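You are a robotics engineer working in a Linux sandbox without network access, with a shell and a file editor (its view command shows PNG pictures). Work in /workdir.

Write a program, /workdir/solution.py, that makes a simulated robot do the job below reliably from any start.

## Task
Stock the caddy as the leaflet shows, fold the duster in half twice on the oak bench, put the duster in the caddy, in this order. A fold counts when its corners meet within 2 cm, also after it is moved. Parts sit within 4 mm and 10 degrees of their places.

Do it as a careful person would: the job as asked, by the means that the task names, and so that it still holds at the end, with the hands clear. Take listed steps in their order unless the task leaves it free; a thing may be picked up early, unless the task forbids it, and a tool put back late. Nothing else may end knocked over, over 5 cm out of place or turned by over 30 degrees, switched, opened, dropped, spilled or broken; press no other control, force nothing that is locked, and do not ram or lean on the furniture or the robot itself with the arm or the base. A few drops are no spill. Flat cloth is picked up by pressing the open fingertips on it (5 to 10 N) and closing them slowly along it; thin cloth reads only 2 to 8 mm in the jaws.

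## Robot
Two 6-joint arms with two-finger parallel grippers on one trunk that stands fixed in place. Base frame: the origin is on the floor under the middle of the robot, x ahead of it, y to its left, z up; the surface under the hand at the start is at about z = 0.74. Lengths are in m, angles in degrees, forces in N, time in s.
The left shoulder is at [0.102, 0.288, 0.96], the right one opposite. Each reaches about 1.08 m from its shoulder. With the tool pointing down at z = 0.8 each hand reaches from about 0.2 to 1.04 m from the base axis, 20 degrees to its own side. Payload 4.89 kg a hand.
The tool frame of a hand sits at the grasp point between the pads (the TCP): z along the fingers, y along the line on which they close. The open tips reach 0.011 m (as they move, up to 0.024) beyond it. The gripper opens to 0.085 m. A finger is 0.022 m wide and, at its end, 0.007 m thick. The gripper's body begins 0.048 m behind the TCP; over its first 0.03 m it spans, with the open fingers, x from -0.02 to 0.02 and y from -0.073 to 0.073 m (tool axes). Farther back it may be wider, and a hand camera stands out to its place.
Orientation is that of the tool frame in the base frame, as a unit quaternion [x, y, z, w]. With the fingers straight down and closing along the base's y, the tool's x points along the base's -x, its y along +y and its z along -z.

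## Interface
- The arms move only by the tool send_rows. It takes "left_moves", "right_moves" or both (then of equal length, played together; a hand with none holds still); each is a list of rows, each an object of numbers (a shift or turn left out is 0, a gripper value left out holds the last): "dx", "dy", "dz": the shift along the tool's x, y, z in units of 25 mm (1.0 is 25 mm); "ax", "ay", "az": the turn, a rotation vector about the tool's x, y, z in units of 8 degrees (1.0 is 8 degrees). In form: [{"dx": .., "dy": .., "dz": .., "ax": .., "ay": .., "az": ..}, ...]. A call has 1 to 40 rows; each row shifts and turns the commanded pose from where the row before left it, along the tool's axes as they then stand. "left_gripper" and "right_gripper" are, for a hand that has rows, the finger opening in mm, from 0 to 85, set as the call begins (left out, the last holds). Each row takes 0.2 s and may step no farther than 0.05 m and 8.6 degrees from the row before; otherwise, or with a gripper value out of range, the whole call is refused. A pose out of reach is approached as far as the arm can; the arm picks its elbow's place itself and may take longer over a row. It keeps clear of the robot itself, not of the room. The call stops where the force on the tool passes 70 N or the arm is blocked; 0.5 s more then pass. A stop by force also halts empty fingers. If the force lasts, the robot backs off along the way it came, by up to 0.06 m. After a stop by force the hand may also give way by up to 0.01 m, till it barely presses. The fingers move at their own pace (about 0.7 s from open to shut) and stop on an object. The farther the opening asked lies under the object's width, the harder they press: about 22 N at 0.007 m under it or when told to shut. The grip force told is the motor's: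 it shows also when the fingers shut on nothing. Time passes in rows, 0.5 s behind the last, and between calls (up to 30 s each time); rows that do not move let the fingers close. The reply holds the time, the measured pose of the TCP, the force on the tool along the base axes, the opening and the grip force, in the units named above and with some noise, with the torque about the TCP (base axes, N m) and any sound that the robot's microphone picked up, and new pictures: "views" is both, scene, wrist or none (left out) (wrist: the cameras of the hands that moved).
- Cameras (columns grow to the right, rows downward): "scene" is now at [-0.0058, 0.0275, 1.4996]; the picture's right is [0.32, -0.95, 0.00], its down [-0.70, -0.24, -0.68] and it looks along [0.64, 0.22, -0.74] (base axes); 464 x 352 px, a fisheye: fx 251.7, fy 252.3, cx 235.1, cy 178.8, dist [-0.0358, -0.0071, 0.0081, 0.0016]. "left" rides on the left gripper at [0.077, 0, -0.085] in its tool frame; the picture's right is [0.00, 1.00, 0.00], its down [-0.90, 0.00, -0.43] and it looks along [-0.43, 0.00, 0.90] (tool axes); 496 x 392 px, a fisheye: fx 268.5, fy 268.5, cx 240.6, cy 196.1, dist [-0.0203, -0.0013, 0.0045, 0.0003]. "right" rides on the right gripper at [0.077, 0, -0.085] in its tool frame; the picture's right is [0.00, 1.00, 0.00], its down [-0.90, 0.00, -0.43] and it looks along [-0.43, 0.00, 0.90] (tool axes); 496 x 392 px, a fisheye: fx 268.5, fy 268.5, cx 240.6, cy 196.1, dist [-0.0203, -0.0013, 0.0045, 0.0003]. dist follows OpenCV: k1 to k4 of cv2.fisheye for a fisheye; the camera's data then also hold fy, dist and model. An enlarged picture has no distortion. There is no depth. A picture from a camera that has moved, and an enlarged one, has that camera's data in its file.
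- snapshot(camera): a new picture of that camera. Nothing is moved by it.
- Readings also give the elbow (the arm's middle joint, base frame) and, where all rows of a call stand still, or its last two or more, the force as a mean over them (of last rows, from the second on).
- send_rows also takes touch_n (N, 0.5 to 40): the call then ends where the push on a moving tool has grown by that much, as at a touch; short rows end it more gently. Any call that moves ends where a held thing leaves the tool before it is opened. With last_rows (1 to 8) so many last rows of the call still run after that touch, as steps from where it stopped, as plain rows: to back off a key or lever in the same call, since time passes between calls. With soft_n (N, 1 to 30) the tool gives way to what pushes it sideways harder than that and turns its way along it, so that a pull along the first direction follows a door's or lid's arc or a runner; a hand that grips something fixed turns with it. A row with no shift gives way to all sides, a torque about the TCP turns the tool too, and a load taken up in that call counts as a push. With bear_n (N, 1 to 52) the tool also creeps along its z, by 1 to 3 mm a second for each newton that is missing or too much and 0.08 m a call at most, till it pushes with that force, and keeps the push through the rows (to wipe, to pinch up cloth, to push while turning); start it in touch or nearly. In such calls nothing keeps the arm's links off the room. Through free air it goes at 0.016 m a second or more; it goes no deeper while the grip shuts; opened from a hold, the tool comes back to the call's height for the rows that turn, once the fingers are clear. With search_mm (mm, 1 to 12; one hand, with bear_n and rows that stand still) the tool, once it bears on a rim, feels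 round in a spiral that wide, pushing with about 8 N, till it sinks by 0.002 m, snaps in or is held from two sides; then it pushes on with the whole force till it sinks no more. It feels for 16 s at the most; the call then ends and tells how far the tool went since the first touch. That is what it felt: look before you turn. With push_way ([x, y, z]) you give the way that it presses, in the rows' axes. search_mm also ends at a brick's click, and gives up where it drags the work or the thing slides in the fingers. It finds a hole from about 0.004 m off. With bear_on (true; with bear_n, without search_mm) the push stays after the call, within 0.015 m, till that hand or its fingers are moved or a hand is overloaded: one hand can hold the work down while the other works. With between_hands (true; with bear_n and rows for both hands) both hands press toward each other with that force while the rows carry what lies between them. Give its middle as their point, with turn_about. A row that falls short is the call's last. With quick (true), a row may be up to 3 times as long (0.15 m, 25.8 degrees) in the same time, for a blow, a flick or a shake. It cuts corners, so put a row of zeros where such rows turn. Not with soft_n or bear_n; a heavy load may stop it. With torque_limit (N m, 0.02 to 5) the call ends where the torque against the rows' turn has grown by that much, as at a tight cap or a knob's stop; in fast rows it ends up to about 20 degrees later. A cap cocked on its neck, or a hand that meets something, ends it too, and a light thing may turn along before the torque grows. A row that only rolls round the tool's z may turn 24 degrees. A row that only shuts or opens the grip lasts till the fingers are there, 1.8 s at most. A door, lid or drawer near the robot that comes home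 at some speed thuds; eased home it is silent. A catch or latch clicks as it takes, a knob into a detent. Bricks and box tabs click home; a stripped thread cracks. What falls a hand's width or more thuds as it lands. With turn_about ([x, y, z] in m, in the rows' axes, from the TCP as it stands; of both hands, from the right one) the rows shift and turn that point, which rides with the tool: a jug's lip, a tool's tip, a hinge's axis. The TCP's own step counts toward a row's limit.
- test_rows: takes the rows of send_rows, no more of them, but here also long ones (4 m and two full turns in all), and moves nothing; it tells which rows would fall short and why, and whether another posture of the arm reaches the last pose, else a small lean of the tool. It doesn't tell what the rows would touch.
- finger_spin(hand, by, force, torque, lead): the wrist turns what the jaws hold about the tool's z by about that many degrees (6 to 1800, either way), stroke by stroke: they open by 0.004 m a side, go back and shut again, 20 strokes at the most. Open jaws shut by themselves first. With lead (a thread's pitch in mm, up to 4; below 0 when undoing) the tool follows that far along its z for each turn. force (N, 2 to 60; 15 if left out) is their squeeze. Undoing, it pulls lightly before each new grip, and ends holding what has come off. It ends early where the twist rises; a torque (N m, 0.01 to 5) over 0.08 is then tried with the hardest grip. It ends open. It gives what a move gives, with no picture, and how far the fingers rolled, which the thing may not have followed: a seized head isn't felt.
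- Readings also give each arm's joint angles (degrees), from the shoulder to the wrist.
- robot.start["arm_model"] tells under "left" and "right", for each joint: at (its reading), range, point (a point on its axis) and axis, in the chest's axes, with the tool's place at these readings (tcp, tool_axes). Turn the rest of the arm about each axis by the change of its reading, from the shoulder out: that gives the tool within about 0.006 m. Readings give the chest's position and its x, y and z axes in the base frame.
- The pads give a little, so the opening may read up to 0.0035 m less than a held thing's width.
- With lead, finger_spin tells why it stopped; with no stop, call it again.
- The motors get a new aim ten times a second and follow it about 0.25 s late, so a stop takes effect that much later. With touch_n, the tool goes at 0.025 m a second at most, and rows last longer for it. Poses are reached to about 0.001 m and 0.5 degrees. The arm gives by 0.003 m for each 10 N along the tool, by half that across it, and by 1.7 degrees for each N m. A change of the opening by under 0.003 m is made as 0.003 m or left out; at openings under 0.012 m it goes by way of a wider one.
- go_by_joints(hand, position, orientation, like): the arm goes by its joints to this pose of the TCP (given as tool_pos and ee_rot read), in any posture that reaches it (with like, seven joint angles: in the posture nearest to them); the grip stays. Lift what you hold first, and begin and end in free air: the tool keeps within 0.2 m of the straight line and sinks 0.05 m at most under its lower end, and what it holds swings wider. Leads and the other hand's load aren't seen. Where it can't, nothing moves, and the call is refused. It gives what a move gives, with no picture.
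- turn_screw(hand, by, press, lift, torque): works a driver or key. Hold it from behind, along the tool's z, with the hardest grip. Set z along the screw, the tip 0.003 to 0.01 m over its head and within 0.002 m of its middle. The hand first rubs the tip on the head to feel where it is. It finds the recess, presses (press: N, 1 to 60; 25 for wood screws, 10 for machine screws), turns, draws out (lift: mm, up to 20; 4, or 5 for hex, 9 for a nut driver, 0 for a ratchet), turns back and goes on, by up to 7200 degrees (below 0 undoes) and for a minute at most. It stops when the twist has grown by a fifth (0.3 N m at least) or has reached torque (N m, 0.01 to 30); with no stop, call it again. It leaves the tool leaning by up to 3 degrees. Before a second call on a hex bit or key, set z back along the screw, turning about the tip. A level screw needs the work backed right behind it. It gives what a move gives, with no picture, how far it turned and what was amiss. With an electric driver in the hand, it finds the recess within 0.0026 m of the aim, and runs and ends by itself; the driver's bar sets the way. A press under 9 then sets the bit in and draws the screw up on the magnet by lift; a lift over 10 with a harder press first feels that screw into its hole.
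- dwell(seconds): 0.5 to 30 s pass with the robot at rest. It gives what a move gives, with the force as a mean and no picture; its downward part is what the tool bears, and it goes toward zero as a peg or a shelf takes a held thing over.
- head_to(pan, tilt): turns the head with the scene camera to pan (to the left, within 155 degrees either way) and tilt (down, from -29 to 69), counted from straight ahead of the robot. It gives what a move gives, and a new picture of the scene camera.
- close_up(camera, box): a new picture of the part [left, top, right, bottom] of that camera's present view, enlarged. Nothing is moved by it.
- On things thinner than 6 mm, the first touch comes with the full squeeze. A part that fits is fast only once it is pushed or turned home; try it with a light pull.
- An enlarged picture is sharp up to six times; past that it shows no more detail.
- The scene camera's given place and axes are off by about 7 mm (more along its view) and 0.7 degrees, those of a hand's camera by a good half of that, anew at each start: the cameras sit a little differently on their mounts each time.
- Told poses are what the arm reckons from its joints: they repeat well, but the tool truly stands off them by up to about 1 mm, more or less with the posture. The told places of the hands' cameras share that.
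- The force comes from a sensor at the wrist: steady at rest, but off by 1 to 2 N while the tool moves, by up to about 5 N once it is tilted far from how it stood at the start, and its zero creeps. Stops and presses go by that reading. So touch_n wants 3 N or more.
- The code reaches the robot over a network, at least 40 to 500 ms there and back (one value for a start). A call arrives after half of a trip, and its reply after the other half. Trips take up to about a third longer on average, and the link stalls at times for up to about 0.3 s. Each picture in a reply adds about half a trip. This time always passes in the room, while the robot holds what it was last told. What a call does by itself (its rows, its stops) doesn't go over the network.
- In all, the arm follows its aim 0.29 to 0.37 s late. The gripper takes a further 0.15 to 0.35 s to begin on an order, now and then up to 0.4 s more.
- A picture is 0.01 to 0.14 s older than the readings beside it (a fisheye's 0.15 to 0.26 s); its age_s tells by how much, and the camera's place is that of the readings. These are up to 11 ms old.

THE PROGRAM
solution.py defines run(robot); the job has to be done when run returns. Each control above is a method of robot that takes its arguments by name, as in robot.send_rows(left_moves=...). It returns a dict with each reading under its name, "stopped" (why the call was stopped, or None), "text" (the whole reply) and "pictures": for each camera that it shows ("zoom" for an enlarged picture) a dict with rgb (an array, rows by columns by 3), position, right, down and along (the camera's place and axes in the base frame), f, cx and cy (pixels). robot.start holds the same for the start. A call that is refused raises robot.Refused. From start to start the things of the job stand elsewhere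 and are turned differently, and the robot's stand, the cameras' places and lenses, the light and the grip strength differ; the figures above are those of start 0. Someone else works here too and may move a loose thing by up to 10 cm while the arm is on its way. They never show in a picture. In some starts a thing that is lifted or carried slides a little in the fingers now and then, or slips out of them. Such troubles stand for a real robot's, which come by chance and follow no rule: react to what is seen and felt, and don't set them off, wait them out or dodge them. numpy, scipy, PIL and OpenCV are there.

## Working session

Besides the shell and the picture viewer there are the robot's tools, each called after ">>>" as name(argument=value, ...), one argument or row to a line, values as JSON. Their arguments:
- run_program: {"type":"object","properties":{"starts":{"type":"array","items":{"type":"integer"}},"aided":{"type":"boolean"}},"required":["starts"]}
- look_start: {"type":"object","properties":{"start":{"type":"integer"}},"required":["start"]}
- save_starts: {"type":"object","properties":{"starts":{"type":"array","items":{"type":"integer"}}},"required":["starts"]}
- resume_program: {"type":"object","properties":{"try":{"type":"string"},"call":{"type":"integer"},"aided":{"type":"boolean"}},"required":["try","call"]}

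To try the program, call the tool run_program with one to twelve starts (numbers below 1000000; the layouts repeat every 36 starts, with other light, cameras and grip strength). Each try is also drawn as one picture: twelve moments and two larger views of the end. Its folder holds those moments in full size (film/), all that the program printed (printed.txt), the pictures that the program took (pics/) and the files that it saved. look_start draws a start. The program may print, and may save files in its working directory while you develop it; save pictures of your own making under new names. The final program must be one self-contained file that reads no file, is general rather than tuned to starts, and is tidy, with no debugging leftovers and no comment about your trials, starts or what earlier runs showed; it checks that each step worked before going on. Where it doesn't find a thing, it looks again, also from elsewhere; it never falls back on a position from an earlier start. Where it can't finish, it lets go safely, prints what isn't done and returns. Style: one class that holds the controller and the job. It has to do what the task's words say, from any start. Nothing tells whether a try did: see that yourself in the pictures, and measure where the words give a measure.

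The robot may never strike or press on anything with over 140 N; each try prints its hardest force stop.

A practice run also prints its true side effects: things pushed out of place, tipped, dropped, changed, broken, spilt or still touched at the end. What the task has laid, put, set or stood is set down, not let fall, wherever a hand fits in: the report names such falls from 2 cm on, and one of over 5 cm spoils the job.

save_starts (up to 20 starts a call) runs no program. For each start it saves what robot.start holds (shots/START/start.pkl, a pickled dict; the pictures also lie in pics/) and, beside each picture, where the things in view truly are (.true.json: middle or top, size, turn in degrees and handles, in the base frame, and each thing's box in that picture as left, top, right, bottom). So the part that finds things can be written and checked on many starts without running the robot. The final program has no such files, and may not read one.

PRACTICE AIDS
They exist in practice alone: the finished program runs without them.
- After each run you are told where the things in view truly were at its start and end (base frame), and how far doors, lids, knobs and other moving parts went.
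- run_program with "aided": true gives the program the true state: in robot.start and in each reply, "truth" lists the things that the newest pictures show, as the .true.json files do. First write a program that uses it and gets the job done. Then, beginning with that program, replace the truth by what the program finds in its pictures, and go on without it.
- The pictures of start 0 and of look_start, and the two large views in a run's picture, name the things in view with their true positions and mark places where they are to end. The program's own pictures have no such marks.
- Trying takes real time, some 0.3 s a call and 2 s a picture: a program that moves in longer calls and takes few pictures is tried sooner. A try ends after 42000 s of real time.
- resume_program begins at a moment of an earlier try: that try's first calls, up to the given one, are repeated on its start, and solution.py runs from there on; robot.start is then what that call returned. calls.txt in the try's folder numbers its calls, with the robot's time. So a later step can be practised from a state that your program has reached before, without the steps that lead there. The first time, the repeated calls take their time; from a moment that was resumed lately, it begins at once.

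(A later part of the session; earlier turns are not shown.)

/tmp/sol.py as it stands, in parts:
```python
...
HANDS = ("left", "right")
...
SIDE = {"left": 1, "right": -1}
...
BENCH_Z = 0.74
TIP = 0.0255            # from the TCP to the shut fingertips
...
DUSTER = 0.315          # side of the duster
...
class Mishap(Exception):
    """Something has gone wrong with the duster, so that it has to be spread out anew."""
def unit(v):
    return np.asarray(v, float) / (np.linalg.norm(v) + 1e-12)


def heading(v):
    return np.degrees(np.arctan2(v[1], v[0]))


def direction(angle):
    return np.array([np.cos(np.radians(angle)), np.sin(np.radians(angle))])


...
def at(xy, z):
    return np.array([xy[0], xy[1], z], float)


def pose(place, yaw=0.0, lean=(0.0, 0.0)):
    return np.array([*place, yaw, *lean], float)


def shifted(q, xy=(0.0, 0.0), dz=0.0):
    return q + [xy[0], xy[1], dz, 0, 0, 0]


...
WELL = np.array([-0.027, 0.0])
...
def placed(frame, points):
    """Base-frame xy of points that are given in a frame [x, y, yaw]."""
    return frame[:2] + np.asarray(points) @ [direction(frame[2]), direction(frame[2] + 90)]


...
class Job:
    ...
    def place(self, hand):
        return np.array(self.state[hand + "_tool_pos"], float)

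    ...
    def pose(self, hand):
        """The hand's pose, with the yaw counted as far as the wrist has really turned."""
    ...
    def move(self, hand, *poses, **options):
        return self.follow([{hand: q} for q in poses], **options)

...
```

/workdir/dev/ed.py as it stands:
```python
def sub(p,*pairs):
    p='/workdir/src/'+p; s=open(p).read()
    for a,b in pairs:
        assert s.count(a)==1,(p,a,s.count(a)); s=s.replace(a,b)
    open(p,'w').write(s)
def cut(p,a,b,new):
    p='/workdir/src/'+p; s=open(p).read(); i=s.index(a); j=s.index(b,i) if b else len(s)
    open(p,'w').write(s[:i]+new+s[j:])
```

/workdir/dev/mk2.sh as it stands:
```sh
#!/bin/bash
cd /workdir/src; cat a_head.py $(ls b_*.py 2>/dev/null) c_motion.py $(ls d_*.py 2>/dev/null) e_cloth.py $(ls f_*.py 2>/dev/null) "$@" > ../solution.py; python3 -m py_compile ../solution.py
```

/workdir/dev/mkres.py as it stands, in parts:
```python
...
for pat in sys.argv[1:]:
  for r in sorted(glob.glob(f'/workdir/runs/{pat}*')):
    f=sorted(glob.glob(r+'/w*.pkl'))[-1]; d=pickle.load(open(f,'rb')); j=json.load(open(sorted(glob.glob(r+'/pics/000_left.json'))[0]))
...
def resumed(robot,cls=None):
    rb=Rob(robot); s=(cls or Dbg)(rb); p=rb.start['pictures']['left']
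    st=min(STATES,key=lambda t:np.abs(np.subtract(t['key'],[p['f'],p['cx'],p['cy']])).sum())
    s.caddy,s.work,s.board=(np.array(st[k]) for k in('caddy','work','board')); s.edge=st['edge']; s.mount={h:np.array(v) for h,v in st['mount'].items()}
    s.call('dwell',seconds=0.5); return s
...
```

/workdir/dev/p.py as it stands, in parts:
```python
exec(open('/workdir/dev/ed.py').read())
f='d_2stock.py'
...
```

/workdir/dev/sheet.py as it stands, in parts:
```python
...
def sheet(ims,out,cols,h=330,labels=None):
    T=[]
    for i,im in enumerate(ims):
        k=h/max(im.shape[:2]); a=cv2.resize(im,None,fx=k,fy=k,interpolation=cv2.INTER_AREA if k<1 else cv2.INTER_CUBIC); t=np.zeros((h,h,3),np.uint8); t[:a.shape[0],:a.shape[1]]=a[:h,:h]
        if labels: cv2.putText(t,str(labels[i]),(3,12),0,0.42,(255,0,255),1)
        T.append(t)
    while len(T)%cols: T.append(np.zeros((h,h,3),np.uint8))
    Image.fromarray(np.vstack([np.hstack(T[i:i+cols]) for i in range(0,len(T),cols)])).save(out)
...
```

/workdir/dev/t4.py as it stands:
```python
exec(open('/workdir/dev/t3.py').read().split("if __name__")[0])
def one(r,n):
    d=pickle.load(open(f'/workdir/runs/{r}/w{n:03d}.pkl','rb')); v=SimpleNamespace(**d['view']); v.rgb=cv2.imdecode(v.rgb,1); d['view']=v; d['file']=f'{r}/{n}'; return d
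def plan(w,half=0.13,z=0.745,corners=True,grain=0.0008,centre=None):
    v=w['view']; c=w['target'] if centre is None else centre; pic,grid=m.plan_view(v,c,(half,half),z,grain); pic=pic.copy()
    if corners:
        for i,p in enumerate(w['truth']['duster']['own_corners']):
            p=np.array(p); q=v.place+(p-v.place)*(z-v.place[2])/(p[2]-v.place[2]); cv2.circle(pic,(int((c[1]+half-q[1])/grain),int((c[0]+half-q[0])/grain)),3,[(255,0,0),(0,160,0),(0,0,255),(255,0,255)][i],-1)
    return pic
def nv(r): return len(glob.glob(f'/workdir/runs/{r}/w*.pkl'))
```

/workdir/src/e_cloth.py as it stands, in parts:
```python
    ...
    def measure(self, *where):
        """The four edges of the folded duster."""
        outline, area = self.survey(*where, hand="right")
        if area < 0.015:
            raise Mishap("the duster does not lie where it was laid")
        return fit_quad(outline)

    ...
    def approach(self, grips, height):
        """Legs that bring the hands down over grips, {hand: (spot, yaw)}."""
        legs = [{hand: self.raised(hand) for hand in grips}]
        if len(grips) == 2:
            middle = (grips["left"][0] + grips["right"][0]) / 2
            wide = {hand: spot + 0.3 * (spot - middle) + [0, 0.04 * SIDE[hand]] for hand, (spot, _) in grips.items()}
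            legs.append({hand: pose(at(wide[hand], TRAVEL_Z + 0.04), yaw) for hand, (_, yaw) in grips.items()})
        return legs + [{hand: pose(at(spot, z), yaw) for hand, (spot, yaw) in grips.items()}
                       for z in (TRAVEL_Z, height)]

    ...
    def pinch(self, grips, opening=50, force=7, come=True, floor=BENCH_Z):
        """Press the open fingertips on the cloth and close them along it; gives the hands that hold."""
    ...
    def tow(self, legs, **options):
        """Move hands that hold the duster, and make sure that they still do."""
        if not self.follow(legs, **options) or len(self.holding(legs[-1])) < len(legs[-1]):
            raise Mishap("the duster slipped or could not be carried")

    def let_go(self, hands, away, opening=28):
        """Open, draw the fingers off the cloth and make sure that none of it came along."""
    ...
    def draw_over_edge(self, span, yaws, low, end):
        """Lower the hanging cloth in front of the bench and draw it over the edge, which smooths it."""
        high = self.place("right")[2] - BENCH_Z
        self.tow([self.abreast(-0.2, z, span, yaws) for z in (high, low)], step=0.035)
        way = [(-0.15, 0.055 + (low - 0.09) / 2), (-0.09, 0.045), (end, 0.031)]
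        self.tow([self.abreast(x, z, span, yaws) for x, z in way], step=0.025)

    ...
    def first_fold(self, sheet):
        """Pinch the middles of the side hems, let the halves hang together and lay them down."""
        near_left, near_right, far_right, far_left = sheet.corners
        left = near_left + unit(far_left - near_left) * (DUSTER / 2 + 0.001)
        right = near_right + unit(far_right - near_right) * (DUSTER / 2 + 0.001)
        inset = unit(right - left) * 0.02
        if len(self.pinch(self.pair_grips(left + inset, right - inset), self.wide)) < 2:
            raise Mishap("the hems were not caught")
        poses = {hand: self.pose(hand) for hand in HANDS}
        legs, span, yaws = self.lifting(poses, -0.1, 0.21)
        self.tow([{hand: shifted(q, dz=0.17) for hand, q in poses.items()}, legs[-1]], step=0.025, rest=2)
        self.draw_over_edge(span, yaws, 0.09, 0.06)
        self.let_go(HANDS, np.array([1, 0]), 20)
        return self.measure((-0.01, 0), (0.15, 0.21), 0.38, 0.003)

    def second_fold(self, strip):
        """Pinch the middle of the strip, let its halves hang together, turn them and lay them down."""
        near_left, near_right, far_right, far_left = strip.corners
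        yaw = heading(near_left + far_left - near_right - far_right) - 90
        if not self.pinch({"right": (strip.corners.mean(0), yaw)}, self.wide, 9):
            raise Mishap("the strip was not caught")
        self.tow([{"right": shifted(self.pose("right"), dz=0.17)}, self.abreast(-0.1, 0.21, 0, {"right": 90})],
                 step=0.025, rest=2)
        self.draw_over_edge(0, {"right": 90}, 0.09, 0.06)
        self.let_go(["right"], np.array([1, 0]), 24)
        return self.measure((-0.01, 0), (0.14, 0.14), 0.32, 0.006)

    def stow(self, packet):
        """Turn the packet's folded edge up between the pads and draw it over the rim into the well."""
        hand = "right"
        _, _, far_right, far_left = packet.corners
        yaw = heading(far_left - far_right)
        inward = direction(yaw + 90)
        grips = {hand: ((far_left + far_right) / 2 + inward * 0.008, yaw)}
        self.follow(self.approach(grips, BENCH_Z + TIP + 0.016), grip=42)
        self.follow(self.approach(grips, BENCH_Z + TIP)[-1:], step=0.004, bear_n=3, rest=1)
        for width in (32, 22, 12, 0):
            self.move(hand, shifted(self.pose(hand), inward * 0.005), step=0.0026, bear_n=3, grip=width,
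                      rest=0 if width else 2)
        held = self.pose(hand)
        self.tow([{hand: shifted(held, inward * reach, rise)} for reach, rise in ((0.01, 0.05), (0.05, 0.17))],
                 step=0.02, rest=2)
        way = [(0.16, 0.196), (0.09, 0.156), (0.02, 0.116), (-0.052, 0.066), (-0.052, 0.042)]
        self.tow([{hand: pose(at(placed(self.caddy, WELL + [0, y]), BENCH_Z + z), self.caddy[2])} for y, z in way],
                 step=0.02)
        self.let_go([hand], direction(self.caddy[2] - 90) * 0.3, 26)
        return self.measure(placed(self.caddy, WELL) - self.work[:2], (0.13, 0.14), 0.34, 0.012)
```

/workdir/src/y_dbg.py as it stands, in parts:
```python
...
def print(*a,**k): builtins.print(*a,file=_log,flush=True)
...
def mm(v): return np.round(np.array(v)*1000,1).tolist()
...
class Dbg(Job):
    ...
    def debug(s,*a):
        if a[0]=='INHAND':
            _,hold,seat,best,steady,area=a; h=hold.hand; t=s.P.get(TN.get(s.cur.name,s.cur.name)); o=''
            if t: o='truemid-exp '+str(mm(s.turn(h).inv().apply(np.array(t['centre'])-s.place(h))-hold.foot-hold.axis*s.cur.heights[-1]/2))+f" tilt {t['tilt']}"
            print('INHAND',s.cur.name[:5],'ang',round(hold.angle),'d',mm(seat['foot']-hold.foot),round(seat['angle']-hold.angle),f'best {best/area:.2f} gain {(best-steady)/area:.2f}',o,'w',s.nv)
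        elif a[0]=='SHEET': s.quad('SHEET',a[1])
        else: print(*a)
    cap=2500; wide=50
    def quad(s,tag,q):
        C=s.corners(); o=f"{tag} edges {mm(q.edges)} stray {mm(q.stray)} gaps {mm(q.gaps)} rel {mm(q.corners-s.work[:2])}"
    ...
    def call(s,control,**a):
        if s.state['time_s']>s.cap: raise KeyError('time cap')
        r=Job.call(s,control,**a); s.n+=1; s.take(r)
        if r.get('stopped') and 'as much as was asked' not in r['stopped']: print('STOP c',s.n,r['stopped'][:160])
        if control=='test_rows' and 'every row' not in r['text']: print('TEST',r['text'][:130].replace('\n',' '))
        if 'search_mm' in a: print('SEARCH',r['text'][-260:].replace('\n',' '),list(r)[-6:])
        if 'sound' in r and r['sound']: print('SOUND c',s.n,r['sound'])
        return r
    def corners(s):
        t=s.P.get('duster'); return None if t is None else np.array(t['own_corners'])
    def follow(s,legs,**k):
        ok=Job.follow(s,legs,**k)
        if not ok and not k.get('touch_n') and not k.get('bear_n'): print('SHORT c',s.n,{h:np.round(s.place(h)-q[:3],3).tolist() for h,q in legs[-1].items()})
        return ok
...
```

View /tmp/a.png

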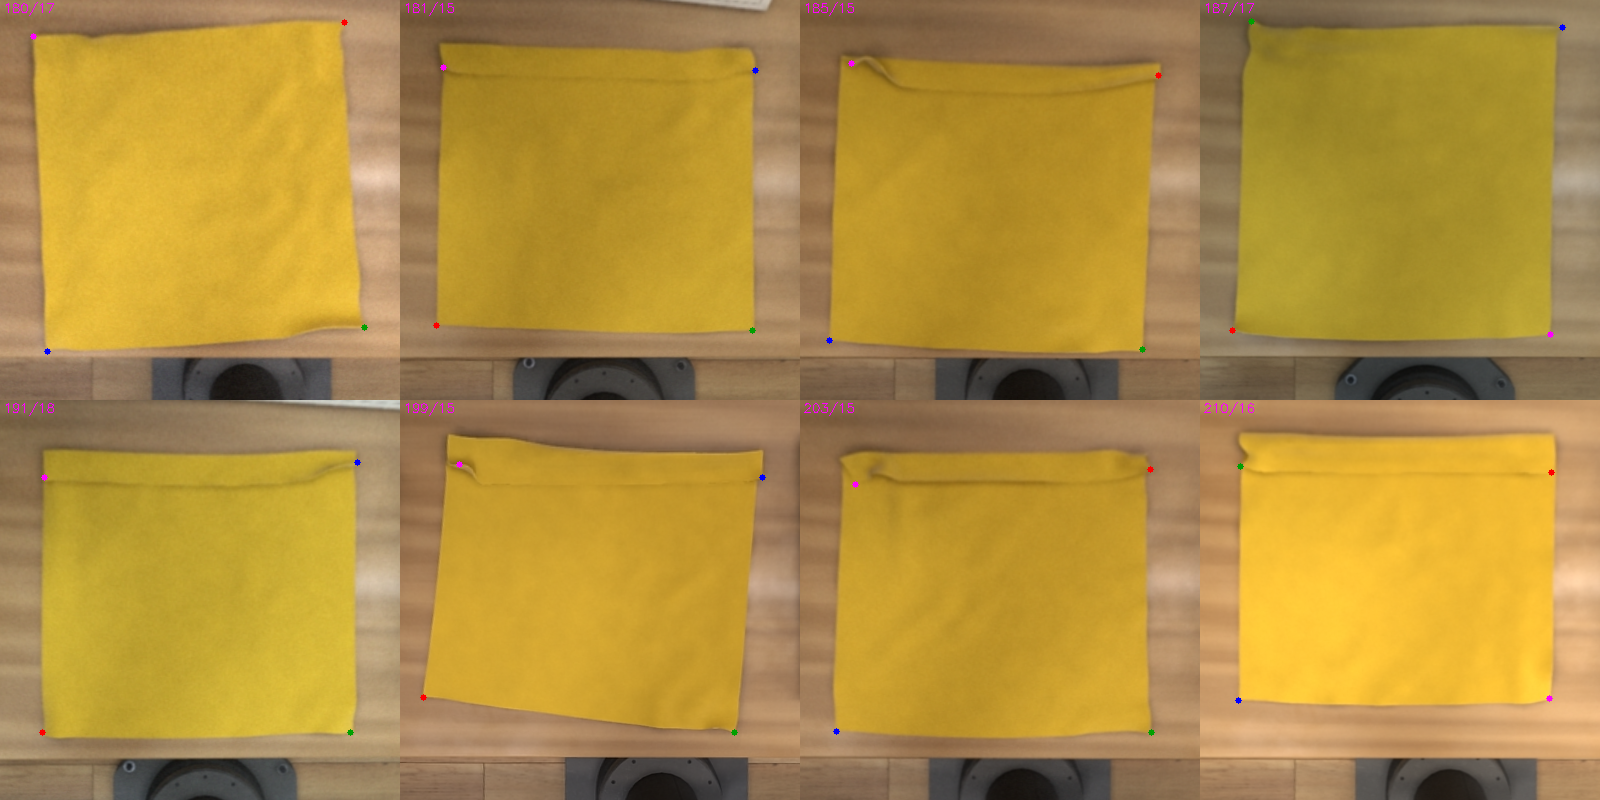

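```bash
cd /workdir; cat > /tmp/e.py <<'EOF'
exec(open('/workdir/dev/ed.py').read())
sub('e_cloth.py',('''unit(far_left - near_left) * (DUSTER / 2 + 0.001)''','''unit(far_left - near_left) * (DUSTER / 2 + 0.005)'''),
('''unit(far_right - near_right) * (DUSTER / 2 + 0.001)''','''unit(far_right - near_right) * (DUSTER / 2 + 0.005)'''),
('''            middle = (grips["left"][0] + grips["right"][0]) / 2
            wide = {hand: spot + 0.3 * (spot - middle) + [0, 0.04 * SIDE[hand]] for hand, (spot, _) in grips.items()}
''','''            apart = (grips["left"][0] - grips["right"][0]) * 0.15
            apart[1] = max(apart[1] + 0.04, 0.15 - 3 * apart[1])
            wide = {hand: spot + SIDE[hand] * apart for hand, (spot, _) in grips.items()}
'''))
cut('e_cloth.py','    def second_fold(',None,'''    def second_fold(self, strip):
        """Pinch the strip across its middle, let its halves hang together and trail them down toward the caddy."""
        near_left, near_right, far_right, far_left = strip.corners
        near, far = (near_left + near_right) / 2, (far_left + far_right) / 2
        yaw = heading(near_left + far_left - near_right - far_right) - 90
        inset = direction(yaw) * 0.022
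        if len(self.pinch({"left": (near + inset, yaw), "right": (far - inset, yaw + 180)}, self.wide, 9)) < 2:
            raise Mishap("the strip was not caught")
        poses = {hand: self.pose(hand) for hand in HANDS}
        span = np.linalg.norm(self.place("left") - self.place("right"))

        def in_line(y, z):
            return {hand: pose(self.work + [-0.03 - SIDE[hand] * span / 2, y, z], 90 - 90 * SIDE[hand])
                    for hand in HANDS}

        self.tow([{hand: shifted(q, dz=0.17) for hand, q in poses.items()}, in_line(0.13, 0.195)], step=0.025, rest=2)
        self.debug("HANG")
        way = [(0.13, 0.172), (0.07, 0.155), (0.0, 0.125), (-0.06, 0.08), (-0.12, 0.031)]
        self.tow([in_line(y, z) for y, z in way], step=0.02)
        self.debug("LAID")
        self.let_go(HANDS, np.array([0, -1]), 24)
        return self.measure((-0.03, -0.06), (0.14, 0.14), 0.32, 0.006)

    def stow(self, packet):
        """Turn the packet's folded edge up between the pads and draw it over the rim into the well."""
        hand = "right"
        _, near, far, _ = packet.corners
        yaw = heading(far - near)
        inward = direction(yaw + 90)
        grips = {hand: ((near + far) / 2 + inward * 0.008, yaw)}
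        self.follow(self.approach(grips, BENCH_Z + TIP + 0.016), grip=42)
        self.follow(self.approach(grips, BENCH_Z + TIP)[-1:], step=0.004, bear_n=3, rest=1)
        for width in (32, 22, 12, 0):
            self.move(hand, shifted(self.pose(hand), inward * 0.005), step=0.0026, bear_n=3, grip=width,
                      rest=0 if width else 2)
        held = self.pose(hand)
        if self.low:
            self.tow([{hand: shifted(held, dz=0.05)}], step=0.015)
            way = [(0.13, 0.075), (0.02, 0.075), (-0.052, 0.06), (-0.052, 0.042)]
        else:
            self.tow([{hand: shifted(held, inward * reach, rise)} for reach, rise in ((0.01, 0.05), (0.05, 0.17))],
                     step=0.02, rest=2)
            way = [(0.16, 0.196), (0.09, 0.156), (0.02, 0.116), (-0.052, 0.066), (-0.052, 0.042)]
        self.debug("HANG")
        self.tow([{hand: pose(at(placed(self.caddy, WELL + [0, y]), BENCH_Z + z), self.caddy[2])} for y, z in way],
                 step=0.015)
        self.let_go([hand], direction(self.caddy[2] - 90) * 0.3, 26)
        return self.measure(placed(self.caddy, WELL) - self.work[:2], (0.13, 0.14), 0.34, 0.012)
''')
sub('e_cloth.py',('''step=0.025, rest=2)
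        self.draw_over_edge(span, yaws, 0.09, 0.06)
''','''step=0.025, rest=2)
        self.debug("HANG")
        self.draw_over_edge(span, yaws, 0.09, 0.05)
        self.debug("LAID")
'''))
sub('y_dbg.py',('''        else: print(*a)
    cap=2500; wide=50
''','''        elif a[0] in('HANG','LAID'):
            v=s.call('close_up',camera='right',box=[60,40,430,390])['pictures']['zoom']; s.k+=1; Image.fromarray(v['rgb']).save(f's{s.k:02d}_{a[0]}.png'); C=s.corners(); D=np.linalg.norm(C[:,None]-C,axis=-1)*1000
            print(a[0],mm(C-s.place('right')),'D',np.round([D[0,1],D[1,2],D[2,3],D[3,0],D[0,2],D[1,3]]).astype(int).tolist(),'c',s.n)
        else: print(*a)
    cap=2500; wide=50; low=True
'''))
EOF
python /tmp/e.py; python dev/mkres.py 028_start184; cat > src/z5.py <<'EOF'
def run(robot):
    s=resumed(robot)
    try:
        strip=s.measure((-0.01, 0), (0.15, 0.21), 0.38, 0.003)
        s.stow(s.second_fold(strip))
    except Exception: print(traceback.format_exc())
EOF
bash dev/mk2.sh y_dbg.py y_state.py z5.py; cat > dev/show.py <<'EOF'
exec(open('/workdir/dev/t4.py').read())
import sys
ims=[];lab=[]
for pat in sys.argv[2:]:
  for r in sorted(glob.glob(f'/workdir/runs/{pat}*')):
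    r=r.split('/')[-1]; n=nv(r)
    for k in range(max(1,n-int(sys.argv[1])+1),n+1):
        w=one(r,k); ims.append(plan(w,max(w['half'][:2])*0.92)); lab.append(w['file'].replace('start',''))
sheet(ims,'/tmp/a.png',min(6,len(ims)),300,lab)
EOF
```

```text
(no output)
```

>>> resume_program(
  try="028_start184",
  call=86,
  aided=true,
)

```text
start 184: the program ran to its end; ended at 211 s after 6 calls; force stops 0; side effects: none; picture: runs/030_start184/film.png
truly, at the start (base frame, m): stubby brush middle [0.639, 0.45, 0.786], turned -144.0 degrees; air puffer middle [0.513, 0.48, 0.795], turned -8.0 degrees; cleaner bottle middle [0.668, 0.387, 0.785], turned 97.0 degrees; swab tube middle [0.597, 0.461, 0.783], turned 119.0 degrees; duster middle [0.718, 0.129, 0.762], its own corners [[0.663, 0.102, 0.741], [0.637, 0.184, 0.741], [0.799, 0.139, 0.741], [0.748, 0.027, 0.741]], 22% lying open; caddy top [0.621, -0.175, 0.746], turned -90.0 degrees; cleaning job board middle [0.623, 0.431, 0.744], turned -103.0 degrees; caddy middle [0.648, -0.175, 0.755], turned -90.0 degrees
truly, at the end (base frame, m): stubby brush middle [0.639, 0.45, 0.786], turned -144.0 degrees; air puffer middle [0.513, 0.48, 0.795], turned -8.0 degrees; cleaner bottle middle [0.668, 0.387, 0.785], turned 97.0 degrees; swab tube middle [0.597, 0.461, 0.783], turned 119.0 degrees; duster middle [0.619, 0.133, 0.743], its own corners [[0.548, -0.024, 0.741], [0.545, -0.023, 0.742], [0.545, 0.292, 0.743], [0.55, 0.292, 0.741]], 50% lying open; oak bench top [0.778, 0.13, 0.74], turned -90.0 degrees; caddy top [0.621, -0.175, 0.746], turned -90.0 degrees; cleaning job board middle [0.623, 0.431, 0.744], turned -103.0 degrees; caddy middle [0.648, -0.175, 0.755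], turned -90.0 degrees; leaflet middle [0.958, 0.215, 0.873], turned -83.0 degrees
```

```bash
cd /workdir; cut -c1-230 runs/030_start184/log.txt | grep -v "truth:"; python dev/show.py 3 030
```

```text
SURVEY area 0.0502 None t 203 real 6 c 3 w 1
MEASURE run edges [315.8, 158.0, 314.3, 160.4] stray 3.7 gaps [5.1, 3.7, 2.0, 1.5] rel [[-86.2, 161.6], [-86.0, -154.1], [72.0, -157.7], [74.1, 156.5]]
     TRUE [[-80.2, -155.0, 1.0], [-83.2, -154.0, 2.0], [-83.2, 161.0, 3.0], [-78.2, 161.0, 1.0]] d01,12,23,30,02,13 [3, 315, 5, 316, 316, 315] t 203 real 6 c 3 w 1
STOP c 4 stopped in row 29 (left hand): the arm was blocked (arm near the other arm); the commanded pose is now the measured one
SHORT c 4 {'left': [-0.006, 0.057, 0.138], 'right': [0.007, -0.054, 0.14]}
PINCH {'left': ([-64.1, 3.7], 0, 50.0, 158), 'right': ([51.0, -0.5], 180, 50.0, 203)} [] t 210 real 12 c 4 w 1
Traceback (most recent call last):
  File "solution.py", line 1336, in run
    s.stow(s.second_fold(strip))
           ~~~~~~~~~~~~~^^^^^^^
  File "solution.py", line 1184, in second_fold
    raise Mishap("the strip was not caught")
<run_path>.Mishap: the strip was not caught
```

View /tmp/a.png

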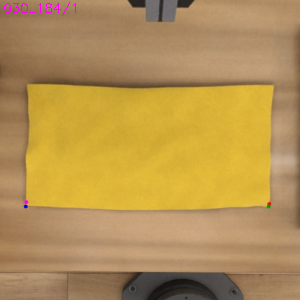

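```bash
cd /workdir && ls && wc -l src/* dev/*
```

```text
__pycache__
dev
log.txt
pics
runs
shots
solution.py
src
start0
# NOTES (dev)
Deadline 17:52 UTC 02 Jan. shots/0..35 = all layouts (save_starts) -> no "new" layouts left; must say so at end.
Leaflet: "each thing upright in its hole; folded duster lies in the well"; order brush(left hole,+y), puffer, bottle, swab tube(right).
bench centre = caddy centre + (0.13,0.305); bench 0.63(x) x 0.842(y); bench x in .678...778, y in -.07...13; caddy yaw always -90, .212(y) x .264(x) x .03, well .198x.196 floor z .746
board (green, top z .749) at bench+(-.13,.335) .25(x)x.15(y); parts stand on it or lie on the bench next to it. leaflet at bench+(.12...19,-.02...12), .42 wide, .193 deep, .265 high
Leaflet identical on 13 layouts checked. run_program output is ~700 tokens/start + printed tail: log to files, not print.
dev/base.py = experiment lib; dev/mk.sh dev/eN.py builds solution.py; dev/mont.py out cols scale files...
Sim speed: ~1x real when cloth untouched, ~4x slower once cloth is touched. Pinch (open 45, touch, bear_n 7, close in steps) works; TCP z ~0.7654 closed, width .0024 on a corner.
Hanging by corner: kite, flaps inward, adjacent corners near axis.
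    163 src/a_head.py
     79 src/b_1caddy.py
    152 src/b_2parts.py
    152 src/c_motion.py
     66 src/d_1bearings.py
    331 src/d_2stock.py
    281 src/e_cloth.py
     88 src/y_dbg.py
     19 src/y_state.py
      7 src/z1.py
     29 src/z2.py
      7 src/z3.py
      7 src/z4.py
      6 src/z5.py
    112 dev/base.py
     16 dev/brief.py
    109 dev/c2.py
    114 dev/c3.py
    107 dev/c4.py
      7 dev/cl.py
     18 dev/col.py
      7 dev/e1.py
     17 dev/e10.py
     15 dev/e11.py
     21 dev/e12.py
     12 dev/e13.py
      7 dev/e14.py
      9 dev/e15.py
     31 dev/e2.py
     25 dev/e3.py
    105 dev/e4.py
     31 dev/e5.py
     46 dev/e6.py
     31 dev/e7.py
     13 dev/e8.py
     18 dev/e9.py
      8 dev/ed.py
     10 dev/f1.py
      9 dev/first.py
      1 dev/lay.py
      4 dev/lg.sh
     13 dev/lib.py
      2 dev/mk.sh
      2 dev/mk2.sh
     27 dev/mkres.py
     50 dev/mock.py
     16 dev/mont.py
   5120 dev/o.png
     27 dev/p.py
     28 dev/pol.py
     26 dev/sheet.py
      9 dev/show.py
     12 dev/summ.py
     20 dev/summ2.py
      9 dev/t1.py
     34 dev/t2.py
     32 dev/t3.py
     10 dev/t4.py
   7727 total
```

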